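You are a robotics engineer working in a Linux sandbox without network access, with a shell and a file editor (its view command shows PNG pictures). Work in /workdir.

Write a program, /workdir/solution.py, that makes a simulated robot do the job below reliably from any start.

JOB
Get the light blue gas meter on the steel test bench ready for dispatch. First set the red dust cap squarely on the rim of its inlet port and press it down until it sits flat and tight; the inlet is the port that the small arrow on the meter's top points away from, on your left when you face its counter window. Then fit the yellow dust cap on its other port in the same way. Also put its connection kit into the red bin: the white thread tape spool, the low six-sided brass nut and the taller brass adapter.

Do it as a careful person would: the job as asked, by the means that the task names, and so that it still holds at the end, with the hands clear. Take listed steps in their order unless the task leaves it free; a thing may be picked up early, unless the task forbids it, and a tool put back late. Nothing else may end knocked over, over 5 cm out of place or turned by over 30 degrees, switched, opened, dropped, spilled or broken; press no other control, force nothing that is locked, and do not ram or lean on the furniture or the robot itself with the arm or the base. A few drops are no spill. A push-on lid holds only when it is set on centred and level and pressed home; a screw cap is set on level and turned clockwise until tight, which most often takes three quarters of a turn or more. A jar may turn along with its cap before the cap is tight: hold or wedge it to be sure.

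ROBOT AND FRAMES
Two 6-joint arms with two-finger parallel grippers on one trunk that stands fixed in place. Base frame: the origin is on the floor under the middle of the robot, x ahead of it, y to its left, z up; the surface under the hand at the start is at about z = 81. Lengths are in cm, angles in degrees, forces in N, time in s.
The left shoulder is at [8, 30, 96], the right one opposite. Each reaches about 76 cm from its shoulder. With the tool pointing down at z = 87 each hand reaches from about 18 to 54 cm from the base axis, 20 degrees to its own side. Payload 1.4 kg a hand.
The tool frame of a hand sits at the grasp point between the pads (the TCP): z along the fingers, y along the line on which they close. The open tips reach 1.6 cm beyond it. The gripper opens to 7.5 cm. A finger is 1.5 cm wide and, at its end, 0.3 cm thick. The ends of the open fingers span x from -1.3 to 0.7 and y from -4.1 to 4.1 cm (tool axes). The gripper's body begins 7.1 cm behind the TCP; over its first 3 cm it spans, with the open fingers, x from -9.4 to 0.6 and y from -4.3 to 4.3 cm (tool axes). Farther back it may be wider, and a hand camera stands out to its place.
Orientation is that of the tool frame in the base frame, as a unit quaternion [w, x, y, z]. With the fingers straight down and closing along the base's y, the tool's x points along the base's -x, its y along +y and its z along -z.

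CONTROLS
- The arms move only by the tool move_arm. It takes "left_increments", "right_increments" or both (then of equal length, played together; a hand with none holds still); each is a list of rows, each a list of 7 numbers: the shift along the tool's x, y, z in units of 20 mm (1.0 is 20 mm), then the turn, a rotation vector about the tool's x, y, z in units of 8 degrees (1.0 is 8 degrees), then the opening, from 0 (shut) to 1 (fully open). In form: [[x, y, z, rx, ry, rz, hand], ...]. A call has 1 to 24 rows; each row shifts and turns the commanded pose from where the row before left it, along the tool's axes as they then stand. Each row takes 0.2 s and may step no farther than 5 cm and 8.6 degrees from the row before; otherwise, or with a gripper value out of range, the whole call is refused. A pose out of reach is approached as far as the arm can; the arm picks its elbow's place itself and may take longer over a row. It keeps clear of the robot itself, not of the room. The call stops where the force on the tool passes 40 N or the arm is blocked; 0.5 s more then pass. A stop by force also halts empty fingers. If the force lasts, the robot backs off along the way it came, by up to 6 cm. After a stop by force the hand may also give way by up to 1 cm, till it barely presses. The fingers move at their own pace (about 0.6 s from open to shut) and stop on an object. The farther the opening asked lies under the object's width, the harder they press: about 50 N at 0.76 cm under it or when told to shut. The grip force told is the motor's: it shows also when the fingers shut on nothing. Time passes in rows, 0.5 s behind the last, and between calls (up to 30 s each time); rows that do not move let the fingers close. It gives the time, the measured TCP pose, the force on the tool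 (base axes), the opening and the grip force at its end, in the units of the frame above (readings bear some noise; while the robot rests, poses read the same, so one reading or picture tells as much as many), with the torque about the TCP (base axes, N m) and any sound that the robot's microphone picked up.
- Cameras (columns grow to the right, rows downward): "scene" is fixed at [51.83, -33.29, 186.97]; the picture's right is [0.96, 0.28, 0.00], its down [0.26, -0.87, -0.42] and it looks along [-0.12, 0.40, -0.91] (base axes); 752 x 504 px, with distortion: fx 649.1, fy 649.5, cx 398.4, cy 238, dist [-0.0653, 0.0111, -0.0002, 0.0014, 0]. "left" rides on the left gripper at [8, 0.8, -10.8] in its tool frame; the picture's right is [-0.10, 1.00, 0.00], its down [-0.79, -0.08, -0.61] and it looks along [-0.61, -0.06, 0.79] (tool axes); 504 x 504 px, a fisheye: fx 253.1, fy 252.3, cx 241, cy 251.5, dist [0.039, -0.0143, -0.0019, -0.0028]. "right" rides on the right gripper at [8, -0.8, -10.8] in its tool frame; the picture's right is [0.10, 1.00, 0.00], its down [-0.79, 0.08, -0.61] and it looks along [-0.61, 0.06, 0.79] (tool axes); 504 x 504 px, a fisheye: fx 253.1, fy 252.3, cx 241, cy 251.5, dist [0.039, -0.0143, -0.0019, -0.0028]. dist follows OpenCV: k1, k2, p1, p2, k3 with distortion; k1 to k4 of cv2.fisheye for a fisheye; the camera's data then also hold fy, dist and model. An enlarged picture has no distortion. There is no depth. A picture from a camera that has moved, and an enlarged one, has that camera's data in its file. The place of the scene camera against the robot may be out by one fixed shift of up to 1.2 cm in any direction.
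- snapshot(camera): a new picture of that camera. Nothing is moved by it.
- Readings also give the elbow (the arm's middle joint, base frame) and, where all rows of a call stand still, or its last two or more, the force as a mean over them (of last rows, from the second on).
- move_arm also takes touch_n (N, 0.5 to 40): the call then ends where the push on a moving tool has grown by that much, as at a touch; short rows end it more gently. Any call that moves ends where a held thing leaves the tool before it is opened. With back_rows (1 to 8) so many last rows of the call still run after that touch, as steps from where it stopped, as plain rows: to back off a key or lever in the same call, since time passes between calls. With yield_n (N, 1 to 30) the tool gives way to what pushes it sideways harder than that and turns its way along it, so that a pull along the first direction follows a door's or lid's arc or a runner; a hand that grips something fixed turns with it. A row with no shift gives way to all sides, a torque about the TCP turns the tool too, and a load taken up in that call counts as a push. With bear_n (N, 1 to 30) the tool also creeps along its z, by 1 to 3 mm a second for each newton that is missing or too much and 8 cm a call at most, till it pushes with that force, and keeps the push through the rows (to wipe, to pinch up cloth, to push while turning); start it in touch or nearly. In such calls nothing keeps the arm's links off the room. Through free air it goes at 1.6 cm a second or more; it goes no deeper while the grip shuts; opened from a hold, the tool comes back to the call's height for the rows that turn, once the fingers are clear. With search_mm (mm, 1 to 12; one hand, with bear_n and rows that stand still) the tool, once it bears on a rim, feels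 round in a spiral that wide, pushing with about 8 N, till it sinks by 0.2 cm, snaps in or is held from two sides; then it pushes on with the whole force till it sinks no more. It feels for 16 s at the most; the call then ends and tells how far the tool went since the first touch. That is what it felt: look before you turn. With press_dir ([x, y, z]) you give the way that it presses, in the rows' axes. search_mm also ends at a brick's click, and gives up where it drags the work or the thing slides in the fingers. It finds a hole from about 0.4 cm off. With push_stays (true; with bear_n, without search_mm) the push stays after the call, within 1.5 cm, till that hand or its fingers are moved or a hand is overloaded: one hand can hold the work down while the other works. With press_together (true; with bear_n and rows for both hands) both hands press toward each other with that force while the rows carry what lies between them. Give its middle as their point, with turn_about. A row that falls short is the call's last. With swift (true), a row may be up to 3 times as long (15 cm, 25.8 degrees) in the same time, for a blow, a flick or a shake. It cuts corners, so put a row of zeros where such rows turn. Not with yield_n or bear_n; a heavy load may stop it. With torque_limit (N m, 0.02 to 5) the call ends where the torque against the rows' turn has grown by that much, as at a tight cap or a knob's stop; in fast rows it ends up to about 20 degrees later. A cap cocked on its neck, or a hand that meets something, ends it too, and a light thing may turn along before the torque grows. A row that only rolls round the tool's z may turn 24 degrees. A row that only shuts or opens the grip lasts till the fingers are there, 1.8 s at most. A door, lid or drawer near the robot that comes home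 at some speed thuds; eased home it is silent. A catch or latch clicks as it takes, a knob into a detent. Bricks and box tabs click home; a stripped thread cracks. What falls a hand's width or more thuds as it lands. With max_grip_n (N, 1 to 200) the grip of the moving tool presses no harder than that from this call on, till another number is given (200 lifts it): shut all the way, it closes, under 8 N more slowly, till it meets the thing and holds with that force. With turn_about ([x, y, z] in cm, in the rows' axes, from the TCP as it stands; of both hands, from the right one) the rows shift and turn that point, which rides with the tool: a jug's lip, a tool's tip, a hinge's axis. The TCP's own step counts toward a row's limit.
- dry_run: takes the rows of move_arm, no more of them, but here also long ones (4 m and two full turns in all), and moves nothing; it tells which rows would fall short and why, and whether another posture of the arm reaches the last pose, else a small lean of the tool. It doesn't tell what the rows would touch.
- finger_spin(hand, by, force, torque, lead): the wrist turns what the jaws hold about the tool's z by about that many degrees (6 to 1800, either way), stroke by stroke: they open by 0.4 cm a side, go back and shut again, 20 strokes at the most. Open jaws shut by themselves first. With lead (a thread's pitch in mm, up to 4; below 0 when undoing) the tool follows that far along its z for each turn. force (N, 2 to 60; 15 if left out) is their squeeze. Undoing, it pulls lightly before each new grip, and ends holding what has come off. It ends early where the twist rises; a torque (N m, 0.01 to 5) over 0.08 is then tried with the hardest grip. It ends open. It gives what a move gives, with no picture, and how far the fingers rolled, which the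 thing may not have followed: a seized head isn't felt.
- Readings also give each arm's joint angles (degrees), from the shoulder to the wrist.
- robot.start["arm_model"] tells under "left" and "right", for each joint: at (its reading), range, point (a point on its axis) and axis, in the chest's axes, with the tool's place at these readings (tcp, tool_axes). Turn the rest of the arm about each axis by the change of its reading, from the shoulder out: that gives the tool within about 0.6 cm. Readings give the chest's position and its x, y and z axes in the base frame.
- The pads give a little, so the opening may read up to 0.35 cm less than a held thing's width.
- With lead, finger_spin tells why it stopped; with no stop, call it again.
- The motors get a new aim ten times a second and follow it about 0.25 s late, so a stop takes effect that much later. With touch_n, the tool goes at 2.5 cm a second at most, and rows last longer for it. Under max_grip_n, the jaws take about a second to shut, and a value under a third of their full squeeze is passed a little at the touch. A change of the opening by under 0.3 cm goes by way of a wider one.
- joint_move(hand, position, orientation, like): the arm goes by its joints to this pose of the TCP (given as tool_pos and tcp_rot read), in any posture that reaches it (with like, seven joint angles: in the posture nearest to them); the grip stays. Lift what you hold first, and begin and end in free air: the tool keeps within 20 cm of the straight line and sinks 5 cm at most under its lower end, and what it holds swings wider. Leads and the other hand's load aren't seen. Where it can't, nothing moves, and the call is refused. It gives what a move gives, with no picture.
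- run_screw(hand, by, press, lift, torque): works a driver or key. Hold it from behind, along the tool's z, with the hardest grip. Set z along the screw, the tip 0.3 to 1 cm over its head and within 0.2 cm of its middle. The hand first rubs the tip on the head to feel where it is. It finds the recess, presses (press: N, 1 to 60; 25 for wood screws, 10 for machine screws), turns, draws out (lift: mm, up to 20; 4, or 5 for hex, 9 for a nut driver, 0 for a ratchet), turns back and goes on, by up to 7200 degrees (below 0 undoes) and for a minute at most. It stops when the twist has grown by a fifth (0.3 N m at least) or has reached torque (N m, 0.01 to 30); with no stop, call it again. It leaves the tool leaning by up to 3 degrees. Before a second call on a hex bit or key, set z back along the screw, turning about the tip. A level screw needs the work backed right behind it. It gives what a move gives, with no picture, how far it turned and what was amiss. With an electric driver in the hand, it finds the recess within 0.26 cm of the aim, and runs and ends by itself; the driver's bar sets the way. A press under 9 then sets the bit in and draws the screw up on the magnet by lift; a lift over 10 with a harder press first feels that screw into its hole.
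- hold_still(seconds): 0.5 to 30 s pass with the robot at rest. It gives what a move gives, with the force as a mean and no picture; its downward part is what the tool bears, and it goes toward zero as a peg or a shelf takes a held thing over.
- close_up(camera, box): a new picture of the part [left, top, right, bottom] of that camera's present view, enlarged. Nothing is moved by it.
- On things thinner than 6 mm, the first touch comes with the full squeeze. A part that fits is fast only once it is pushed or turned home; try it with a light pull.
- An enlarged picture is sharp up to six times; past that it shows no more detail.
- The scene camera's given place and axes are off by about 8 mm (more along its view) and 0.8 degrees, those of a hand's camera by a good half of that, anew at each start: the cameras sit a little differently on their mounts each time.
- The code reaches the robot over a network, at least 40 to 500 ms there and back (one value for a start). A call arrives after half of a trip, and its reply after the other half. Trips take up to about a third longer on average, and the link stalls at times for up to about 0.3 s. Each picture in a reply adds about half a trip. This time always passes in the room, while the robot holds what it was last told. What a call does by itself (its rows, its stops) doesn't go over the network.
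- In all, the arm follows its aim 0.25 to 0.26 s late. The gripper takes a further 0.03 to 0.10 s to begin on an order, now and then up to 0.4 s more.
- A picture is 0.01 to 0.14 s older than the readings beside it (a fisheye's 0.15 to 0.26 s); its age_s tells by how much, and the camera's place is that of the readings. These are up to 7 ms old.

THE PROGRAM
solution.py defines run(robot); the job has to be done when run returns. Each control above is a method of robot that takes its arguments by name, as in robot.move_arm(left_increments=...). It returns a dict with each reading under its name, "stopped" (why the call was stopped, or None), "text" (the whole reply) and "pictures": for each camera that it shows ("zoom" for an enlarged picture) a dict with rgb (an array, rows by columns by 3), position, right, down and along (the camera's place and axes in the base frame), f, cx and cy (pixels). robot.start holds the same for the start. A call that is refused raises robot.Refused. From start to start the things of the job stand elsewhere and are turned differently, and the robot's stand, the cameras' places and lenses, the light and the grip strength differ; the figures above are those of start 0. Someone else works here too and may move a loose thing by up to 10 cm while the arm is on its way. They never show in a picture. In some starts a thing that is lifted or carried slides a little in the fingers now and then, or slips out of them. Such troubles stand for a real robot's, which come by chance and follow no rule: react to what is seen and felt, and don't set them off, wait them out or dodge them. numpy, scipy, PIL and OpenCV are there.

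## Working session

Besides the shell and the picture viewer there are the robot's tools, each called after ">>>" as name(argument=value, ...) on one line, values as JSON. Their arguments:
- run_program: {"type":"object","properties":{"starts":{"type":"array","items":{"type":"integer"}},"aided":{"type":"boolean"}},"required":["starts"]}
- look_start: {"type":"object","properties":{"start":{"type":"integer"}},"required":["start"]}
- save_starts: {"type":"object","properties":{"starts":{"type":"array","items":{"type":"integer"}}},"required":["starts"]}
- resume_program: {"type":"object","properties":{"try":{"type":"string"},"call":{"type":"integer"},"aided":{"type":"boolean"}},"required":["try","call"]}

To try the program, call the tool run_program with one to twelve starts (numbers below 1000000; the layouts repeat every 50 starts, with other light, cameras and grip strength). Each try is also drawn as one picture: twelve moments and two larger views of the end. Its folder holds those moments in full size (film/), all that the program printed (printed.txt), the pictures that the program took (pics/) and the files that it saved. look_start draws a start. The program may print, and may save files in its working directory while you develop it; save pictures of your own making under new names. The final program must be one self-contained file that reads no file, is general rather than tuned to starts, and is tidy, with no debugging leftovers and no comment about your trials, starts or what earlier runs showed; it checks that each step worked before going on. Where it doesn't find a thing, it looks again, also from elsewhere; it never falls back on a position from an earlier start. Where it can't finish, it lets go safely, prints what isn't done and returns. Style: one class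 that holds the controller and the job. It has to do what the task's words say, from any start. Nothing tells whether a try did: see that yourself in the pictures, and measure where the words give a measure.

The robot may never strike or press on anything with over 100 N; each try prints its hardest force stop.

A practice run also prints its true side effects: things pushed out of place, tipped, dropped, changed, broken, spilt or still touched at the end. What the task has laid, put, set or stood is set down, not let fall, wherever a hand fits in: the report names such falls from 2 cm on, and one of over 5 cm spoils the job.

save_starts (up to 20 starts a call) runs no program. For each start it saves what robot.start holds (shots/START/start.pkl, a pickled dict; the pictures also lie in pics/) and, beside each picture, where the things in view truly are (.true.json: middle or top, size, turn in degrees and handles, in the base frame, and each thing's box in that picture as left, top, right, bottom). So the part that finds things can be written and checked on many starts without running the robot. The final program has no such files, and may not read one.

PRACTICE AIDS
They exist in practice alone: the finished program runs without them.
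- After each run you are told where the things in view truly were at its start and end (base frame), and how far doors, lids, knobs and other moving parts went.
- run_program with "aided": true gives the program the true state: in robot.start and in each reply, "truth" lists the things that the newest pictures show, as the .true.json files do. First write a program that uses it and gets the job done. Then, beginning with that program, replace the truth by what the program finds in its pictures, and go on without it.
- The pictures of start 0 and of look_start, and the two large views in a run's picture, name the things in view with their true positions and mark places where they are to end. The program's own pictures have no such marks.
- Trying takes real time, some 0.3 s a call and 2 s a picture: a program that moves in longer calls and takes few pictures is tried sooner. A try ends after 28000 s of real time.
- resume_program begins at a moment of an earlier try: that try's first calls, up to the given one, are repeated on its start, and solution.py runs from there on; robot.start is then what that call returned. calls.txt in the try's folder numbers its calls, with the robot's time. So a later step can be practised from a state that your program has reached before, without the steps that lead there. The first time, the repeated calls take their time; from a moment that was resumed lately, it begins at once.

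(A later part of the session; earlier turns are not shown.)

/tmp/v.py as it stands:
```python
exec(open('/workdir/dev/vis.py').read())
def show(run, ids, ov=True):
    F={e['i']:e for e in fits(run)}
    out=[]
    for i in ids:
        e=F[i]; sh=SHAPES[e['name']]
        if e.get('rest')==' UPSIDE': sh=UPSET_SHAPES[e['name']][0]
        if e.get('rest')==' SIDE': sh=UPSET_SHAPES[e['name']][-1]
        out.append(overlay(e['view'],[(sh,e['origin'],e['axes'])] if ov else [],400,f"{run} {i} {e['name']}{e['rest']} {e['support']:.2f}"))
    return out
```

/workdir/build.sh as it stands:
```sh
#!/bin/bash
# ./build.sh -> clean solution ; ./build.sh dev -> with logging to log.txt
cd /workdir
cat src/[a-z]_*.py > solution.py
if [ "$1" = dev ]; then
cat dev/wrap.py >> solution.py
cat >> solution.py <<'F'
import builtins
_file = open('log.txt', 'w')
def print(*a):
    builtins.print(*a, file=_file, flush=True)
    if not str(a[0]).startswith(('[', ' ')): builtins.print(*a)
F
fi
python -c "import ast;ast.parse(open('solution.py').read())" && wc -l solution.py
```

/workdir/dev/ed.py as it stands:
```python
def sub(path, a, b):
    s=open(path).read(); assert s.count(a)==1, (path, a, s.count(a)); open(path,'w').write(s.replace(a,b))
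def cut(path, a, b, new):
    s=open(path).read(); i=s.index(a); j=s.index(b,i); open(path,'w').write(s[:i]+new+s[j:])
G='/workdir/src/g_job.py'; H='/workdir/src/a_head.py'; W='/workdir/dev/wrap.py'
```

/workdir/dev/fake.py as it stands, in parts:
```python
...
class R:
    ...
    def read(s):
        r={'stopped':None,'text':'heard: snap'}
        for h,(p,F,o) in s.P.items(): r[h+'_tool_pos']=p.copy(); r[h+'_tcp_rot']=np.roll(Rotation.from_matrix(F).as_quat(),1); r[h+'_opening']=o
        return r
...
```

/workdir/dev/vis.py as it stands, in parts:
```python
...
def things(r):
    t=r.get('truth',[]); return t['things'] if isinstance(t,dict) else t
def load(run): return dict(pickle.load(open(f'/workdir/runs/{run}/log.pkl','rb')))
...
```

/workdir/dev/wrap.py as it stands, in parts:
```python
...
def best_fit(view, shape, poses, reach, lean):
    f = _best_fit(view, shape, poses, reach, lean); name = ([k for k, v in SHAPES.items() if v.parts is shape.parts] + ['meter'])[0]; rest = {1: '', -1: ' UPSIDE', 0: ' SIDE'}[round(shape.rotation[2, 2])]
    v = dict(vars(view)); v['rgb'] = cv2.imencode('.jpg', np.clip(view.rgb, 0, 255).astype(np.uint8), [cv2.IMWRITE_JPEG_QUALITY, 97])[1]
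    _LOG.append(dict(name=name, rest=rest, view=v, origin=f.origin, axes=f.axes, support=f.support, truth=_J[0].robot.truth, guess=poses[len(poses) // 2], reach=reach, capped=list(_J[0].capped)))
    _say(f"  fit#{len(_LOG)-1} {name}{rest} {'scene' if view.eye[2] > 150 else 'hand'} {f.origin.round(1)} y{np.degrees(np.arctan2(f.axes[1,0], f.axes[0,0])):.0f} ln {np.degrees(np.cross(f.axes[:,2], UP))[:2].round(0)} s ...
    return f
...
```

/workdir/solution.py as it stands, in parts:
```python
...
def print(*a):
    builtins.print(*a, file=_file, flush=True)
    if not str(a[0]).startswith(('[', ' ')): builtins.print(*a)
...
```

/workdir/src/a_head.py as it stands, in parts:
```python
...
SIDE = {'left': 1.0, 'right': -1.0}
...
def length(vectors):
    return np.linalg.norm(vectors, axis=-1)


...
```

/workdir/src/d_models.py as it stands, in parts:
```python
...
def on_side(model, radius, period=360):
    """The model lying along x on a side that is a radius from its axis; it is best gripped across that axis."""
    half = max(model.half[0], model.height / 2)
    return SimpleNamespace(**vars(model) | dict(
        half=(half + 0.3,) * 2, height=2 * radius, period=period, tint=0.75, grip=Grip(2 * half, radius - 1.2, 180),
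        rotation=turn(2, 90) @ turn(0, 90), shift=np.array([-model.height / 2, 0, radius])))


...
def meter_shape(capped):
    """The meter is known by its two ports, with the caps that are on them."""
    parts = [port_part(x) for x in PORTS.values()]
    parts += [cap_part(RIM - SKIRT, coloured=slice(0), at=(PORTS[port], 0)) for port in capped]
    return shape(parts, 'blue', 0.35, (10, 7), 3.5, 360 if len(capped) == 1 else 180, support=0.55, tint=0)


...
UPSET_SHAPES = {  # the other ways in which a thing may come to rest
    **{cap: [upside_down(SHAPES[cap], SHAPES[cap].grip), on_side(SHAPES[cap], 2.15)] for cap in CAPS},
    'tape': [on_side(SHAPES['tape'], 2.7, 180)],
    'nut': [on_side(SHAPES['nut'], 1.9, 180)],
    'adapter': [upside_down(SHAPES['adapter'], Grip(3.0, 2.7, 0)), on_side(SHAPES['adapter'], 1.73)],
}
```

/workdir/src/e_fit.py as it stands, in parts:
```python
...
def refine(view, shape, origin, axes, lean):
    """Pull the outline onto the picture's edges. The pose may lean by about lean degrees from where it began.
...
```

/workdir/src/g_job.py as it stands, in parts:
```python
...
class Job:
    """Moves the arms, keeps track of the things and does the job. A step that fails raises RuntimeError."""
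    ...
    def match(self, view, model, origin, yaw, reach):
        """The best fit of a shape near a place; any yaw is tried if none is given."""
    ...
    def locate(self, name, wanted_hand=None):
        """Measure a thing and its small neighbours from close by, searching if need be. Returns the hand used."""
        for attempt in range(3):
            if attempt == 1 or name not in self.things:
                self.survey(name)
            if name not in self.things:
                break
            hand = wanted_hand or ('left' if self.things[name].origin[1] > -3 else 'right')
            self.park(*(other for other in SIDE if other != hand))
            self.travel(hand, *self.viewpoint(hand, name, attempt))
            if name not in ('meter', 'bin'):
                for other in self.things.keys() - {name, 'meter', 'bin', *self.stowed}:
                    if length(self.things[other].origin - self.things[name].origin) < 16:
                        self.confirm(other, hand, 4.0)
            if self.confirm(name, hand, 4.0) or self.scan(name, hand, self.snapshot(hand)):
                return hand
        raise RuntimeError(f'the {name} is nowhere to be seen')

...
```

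```bash
cd /workdir; F='skew|in sight|arrow|lip |creep|heard'; awk '/dropping red/{c=1} c' runs/028_start1/log.txt | grep -vE "$F" | grep -vE "sup 0\.[0-3]" | head -30 | cut -c1-130; echo ...; awk '/stow adapter/{c=1} c' runs/028_start1/log.txt | grep -vE "$F" | grep -vE "sup 0\.[0-3]"| cut -c1-130 | grep -vE "fit#.* (bin|meter) " | head -70
```

```text
--- dropping red cap at [ 53.72  -8.62 114.9 ]
red cap: the red cap slipped out of the fingers
[57 83] == get_clear left
[57 83] == get_clear right
[58 85] fingers r at [ 54.   -9.  112.8] tilt 51 hd 25 op 1.49
[59 87] == fit_cap red cap inlet
[59 87] == locate meter right
[60 89] travel r at [ 49.2  -5.6 119.3] tilt 54 hd 29 op 1.49
[61 89]   fit#19 meter hand [ 56.3  -2.  106.6] y77 ln [-1. -1.] sup 0.77 err [-0.3  0.5  1. ] ty76 tt0
[61 89] == locate red cap
[61 89] == survey red cap
[63 99] travel r at [ 23.2 -47.2  98.9] tilt 3 hd -45 op 1.49
[65 99]   fit#20 red cap scene [56.2 -7.8 82.5] y0 ln [-0. -0.] sup 0.44 err [ 5.2 24.2  1.5] ty-90 tt0
[70 99]   fit#35 red cap scene [ 53.   -2.3 106. ] y0 ln [0. 0.] sup 0.83 err [ 2.  29.7 25. ] ty-90 tt0
[70 99]   fit#36 red cap UPSIDE scene [ 53.   -2.4 105.5] y0 ln [-0. -0.] sup 0.82 err [ 2.  29.6 24.5] ty-90 tt0
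[72 120] travel l at [ 42.1   4.3 118.6] tilt 47 hd -35 op 7.52
[73 120]   fit#38 red cap hand [ 53.2  -1.6 103.7] y0 ln [-1. -2.] sup 0.75 err [ 0.2  1.  -2. ] ty157 tt180
[73 120]   fit#39 red cap UPSIDE hand [ 52.9  -1.4 103.8] y0 ln [-1. -3.] sup 0.93 err [-0.1  1.2 -1.9] ty157 tt180
[73 120]   fit#40 red cap SIDE hand [ 52.9  -1.4 102.8] y145 ln [1. 1.] sup 0.42 err [-0.1  1.2 -2.9] ty157 tt180
[73 120]   fit#41 red cap SIDE hand [ 52.9  -1.3 102.8] y145 ln [-1.  3.] sup 0.41 err [-0.1  1.3 -2.9] ty157 tt180
[73 120] == fetch_cap left red cap left
[73 120] == pick left red cap
red cap: there is no room for the hand at the red cap
[73 120] == get_clear left
[74 128] fingers l at [ 42.1   4.3 118.7] tilt 50 hd -35 op 7.52
[75 130] == get_clear right
[75 130] == fit_cap red cap inlet
[75 130] == locate meter right
[77 140] travel l at [23.3 46.9 98.9] tilt 3 hd 45 op 7.52
[79 149] travel r at [ 49.   -5.6 120.4] tilt 55 hd 29 op 1.49
...
[201 473] == stow adapter
[201 473] == locate bin left
[202 477] travel l at [56.4 26.8 99.6] tilt 27 hd -3 op 4.64
[203 477] == locate adapter
[204 480] travel l at [57.1 37.7 97.2] tilt 26 hd 10 op 4.64
[205 480]   fit#92 adapter hand [65.  40.  80.7] y21 ln [ 0. -1.] sup 0.82 err [ 0.  -0.3 -0.3] ty-158 tt0
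[205 480] == pick left adapter
[205 480]   best adapter score 0.37 [64.59 40.22 85.12] [-0.59  0.1   1.  ]
[206 484] travel l at [60.9 40.8 91.4] tilt 35 hd -10 op 4.82
[207 484]   fit#93 adapter hand [65.  40.1 80.5] y21 ln [ 1. -1.] sup 0.76 err [ 0.  -0.2 -0.5] ty-158 tt0
[207 484]   best adapter score 0.41 [64.59 40.27 84.88] [-0.59  0.1   1.  ]
[214 494] fingers l at [64.6 40.2 84.8] tilt 35 hd -10 op 0.0
adapter: the fingers missed the adapter
[214 494] == get_clear left
[215 496] fingers l at [64.6 40.2 84.8] tilt 35 hd -10 op 1.49
[216 498] == get_clear right
[216 498] == stow adapter
[216 498] == locate bin left
[217 501] travel l at [56.2 26.9 98.2] tilt 25 hd -3 op 1.49
[218 501] == locate adapter
[219 505] travel l at [61.7 38.9 97.3] tilt 41 hd 10 op 1.49
[222 505]   fit#103 adapter SIDE hand [70.9 37.1 82.9] y85 ln [ 2. -0.] sup 0.48 err [ 10.5 -10.8   1.9] ty-158 tt0
[224 505]   fit#107 adapter hand [60.9 48.2 80.5] y20 ln [-1.  0.] sup 0.77 err [ 0.5  0.3 -0.5] ty-158 tt0
[224 505]   fit#109 adapter UPSIDE hand [61.4 48.7 79.2] y21 ln [-1. -3.] sup 0.44 err [ 1.   0.8 -1.8] ty-158 tt0
[224 505] == pick left adapter
[224 505]   best adapter score 2.00 [60.26 47.82 84.76] [0. 0. 1.]
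[225 544] travel l at [59.9 47.8 91. ] tilt 35 hd 20 op 4.82
[226 544]   fit#111 adapter hand [60.5 47.9 80.5] y21 ln [-1. -0.] sup 0.82 err [ 0.1  0.  -0.5] ty-158 tt0
[226 544]   best adapter score 2.00 [60.03 47.67 84.84] [0. 0. 1.]
[232 552] fingers l at [60.1 47.6 84.8] tilt 35 hd 20 op 2.14
[233 554] == locate bin left
--- dropping adapter at [57.74 26.96 99.06]
adapter: the adapter slipped out of the fingers
[236 561] == get_clear left
[237 563] fingers l at [57.7 27.  99.1] tilt 33 hd -3 op 1.49
[238 565] == get_clear right
[238 565] == stow adapter
[238 565] == locate bin left
[239 566] travel l at [ 57.5  26.9 100.5] tilt 34 hd -3 op 1.49
[240 566] == survey adapter
[242 575] travel l at [23.2 47.1 99.2] tilt 3 hd 45 op 1.49
[245 575]   fit#118 adapter SIDE scene [56.2 25.8 80.8] y-178 ln [-0. -0.] sup 0.58 err [-0.1  0.3  0.7] ty92 tt90
[248 575] == locate adapter
[250 598] travel l at [50.7 25.6 93.6] tilt 25 hd -5 op 1.49
[251 598]   fit#133 adapter SIDE hand [56.2 25.5 80.6] y-179 ln [ 1. -0.] sup 0.77 err [-0.1 -0.   0.5] ty92 tt90
[253 598]   fit#137 adapter SIDE hand [56.2 25.5 80.6] y-180 ln [ 1. -0.] sup 0.79 err [-0.1 -0.   0.5] ty92 tt90
[256 598] == survey adapter
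[258 659] travel l at [23.2 47.  99.1] tilt 3 hd 45 op 1.49
[260 659]   fit#149 adapter SIDE scene [56.2 25.8 80.7] y-178 ln [-0. -0.] sup 0.59 err [-0.1  0.3  0.6] ty92 tt90
[261 659]   fit#153 adapter UPSIDE scene [66.  25.9 80.5] y-1 ln [-0. -0.] sup 0.42 err [9.7 0.4 0.4] ty92 tt90
[266 684] travel l at [52.2 23.5 95.1] tilt 33 hd 25 op 1.49
[267 684]   fit#166 adapter SIDE hand [56.2 26.2 80.5] y-180 ln [-2. -1.] sup 0.78 err [-0.1  0.7  0.4] ty92 tt90
[267 684] == pick left adapter
[267 684]   best adapter score 0.94 [55.56 26.18 82.57] [0. 0. 1.]
[268 699] travel l at [55.3 26.2 88. ] tilt 46 hd 0 op 6.59
[269 699]   fit#167 adapter SIDE hand [56.6 25.9 79.9] y-179 ln [-0.  0.] sup 0.81 err [ 0.3  0.4 -0.2] ty92 tt90
[269 699]   best adapter score 0.59 [55.9 25.9 82. ] [0. 0. 1.]
[273 706] fingers l at [55.9 25.8 82. ] tilt 48 hd -0 op 3.9
[274 708] == locate bin left
[276 716] travel l at [56.3 26.8 97.8] tilt 25 hd -3 op 3.9
[277 716]   best bin score -1.40 [65.99 24.13 86.12] [0. 0. 1.]
[278 722] travel l at [65.6 24.4 96.4] tilt 47 hd -5 op 3.9
[279 722]   best bin score -1.40 [66.18 24.46 85.22] [0. 0. 1.]
[279 722] == put left
[286 734] fingers l at [67.2 24.2 86.2] tilt 51 hd -6 op 4.81
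[287 737] == locate bin left
[288 740] travel l at [57.3 26.8 97.7] tilt 27 hd -3 op 4.81
[292 750] travel l at [23.2 47.1 99. ] tilt 4 hd 45 op 4.81
[293 750] == survey adapter
[296 750]   fit#176 adapter SIDE scene [42.1 36.3 81.1] y-180 ln [-0.  0.] sup 0.40 err [-25.5  12.6  -2.4] ty101 tt79
```

```bash
cd /workdir && ls runs/028_start8/film | tail -4; python - <<'E'
import glob
from PIL import Image
ims=[Image.open(sorted(glob.glob(f'/workdir/runs/028_start{s}/film/*'))[-k]).convert('RGB') for s in (1,8) for k in (1,2)]
print([i.size for i in ims])
ims=[i.resize((750,int(750*i.size[1]/i.size[0]))) for i in ims]; h=max(i.size[1] for i in ims)
G=Image.new('RGB',(1500,2*h))
for j,i in enumerate(ims): G.paste(i,((j%2)*750,(j//2)*h))
G.save('/tmp/a.png')
E
```

```text
08_1660s.png
09_1845s.png
10_2174s.png
11_2453s.png
[(640, 400), (640, 400), (640, 400), (640, 400)]
```

View /tmp/a.png

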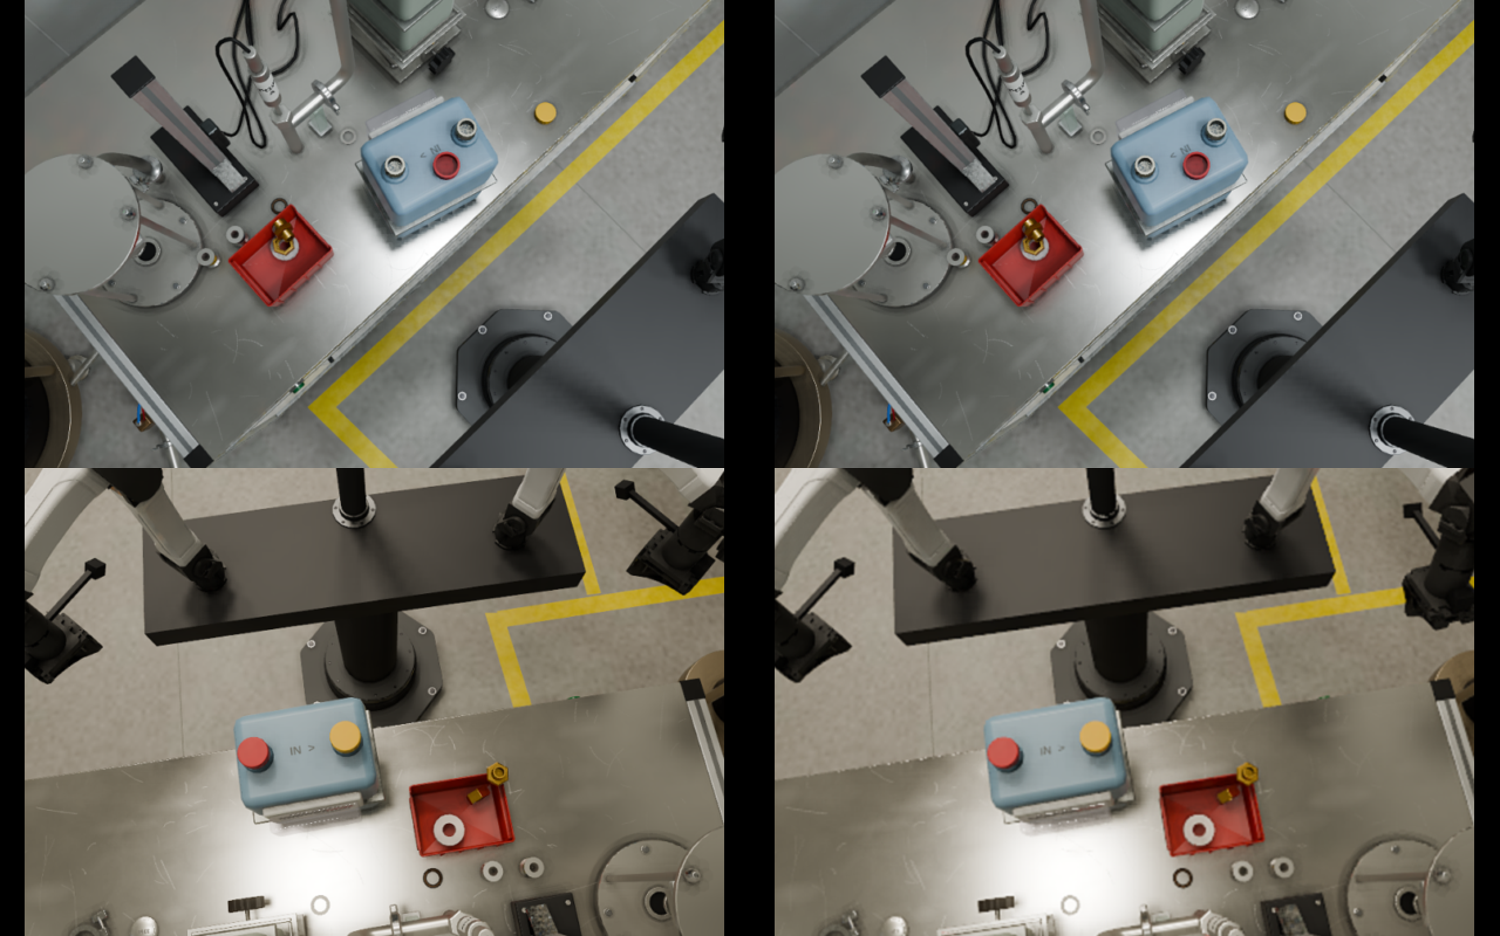

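```bash
cd /workdir && sed -i 's/sup {f.support:.2f}"/sup {f.support:.2f} t{f.tint:.2f}"/' dev/wrap.py && awk '/dropping nut/{c=1} /stow adapter/{c=0} c' runs/028_start8/log.txt | grep -E "nut.*err" | awk '{ if ($0 ~ /err \[ ?-?[0-2]\.[0-9]? +-?[0-2]\./) print}' | grep SIDE | head -8 | cut -c1-130
cat > /tmp/5.py <<'E'
exec(open('/tmp/v.py').read()); exec(open('/workdir/src/g_job.py').read())
def entries(run,pred):
    for i,e in enumerate(pickle.load(open(f'/workdir/runs/{run}/log.pkl','rb'))):
        if pred(i,e):
            v=SimpleNamespace(**e['view']); v.rgb=cv2.imdecode(v.rgb,1).astype(np.float32); e['view']=v; e['i']=i; yield e
for e in entries('028_start1',lambda i,e:i in (133,137,166)):
    f=refine(e['view'],UPSET_SHAPES['adapter'][1],e['origin'],e['axes'],4); print(e['i'],f.support,f.tint,f.shown)
n=0
for e in entries('028_start8',lambda i,e:e['name']=='nut' and e['rest']==' SIDE' and length(e['origin'][:2]-[55.7,14])<2.5 and e['support']>0.4):
    f=refine(e['view'],UPSET_SHAPES['nut'][0],e['origin'],e['axes'],4); print(e['i'],f.support,f.tint,f.shown); n+=1
    if n>4: break
for s in (50,51,52,53,54,56,58,66):
    for e in entries(f'025_start{s}',lambda i,e:e['name']=='meter' and e['capped']==['inlet'] and 'pivot' in e['view'] and e['support']>0.6):
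        m=meter_shape([]); job=SimpleNamespace(shapes={'meter':m})
        f=Job.match(job,e['view'],m,e['guess'][0],np.degrees(np.arctan2(*e['axes'][1::-1,0])),4.0); print(s,'capped model %.2f'%e['support'],'bare %.2f'%f.support,f.origin-e['origin']); break
E
OMP_NUM_THREADS=1 python /tmp/5.py
```

```text
[272 516]   fit#115 nut SIDE scene [55.5 13.7 81.7] y21 ln [ 0. -0.] sup 0.71 err [-0.2 -0.3  1.3] ty-69 tt90
133 0.766058099940638 0.7420533 1.0
137 0.7878112350217641 0.74114716 1.0
166 0.7113535730637693 0.75887555 1.0
115 0.6972820259517786 0.36259493 1.0
50 capped model 0.75 bare 0.47 [-0.11 -0.06  0.09]
51 capped model 0.80 bare 0.65 [-0.02 -0.05  0.  ]
52 capped model 0.76 bare 0.71 [-0.25 -0.17  0.17]
53 capped model 0.80 bare 0.65 [-0.04 -0.03  0.03]
54 capped model 0.78 bare 0.68 [-0.52 -0.29  0.46]
56 capped model 0.78 bare 0.69 [-0.17 -0.07  0.16]
58 capped model 0.82 bare 0.65 [-0.02 -0.02  0.04]
66 capped model 0.79 bare 0.61 [ 0.27  0.12 -0.21]
```

```bash
cd /workdir && cat > /tmp/e.py <<'E'
exec(open('/workdir/dev/ed.py').read())
sub('/workdir/src/d_models.py',"tint=0.75","tint=0.65")
sub(G,"self.things.keys() - {name, 'meter', 'bin', *self.stowed}","self.things.keys() - {name, 'bin', *self.stowed}")
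sub(G,"Measure a thing and its small neighbours from close by","Measure a thing and its neighbours from close by")
E
python /tmp/e.py; ./build.sh dev
```

```text
1584 solution.py
```

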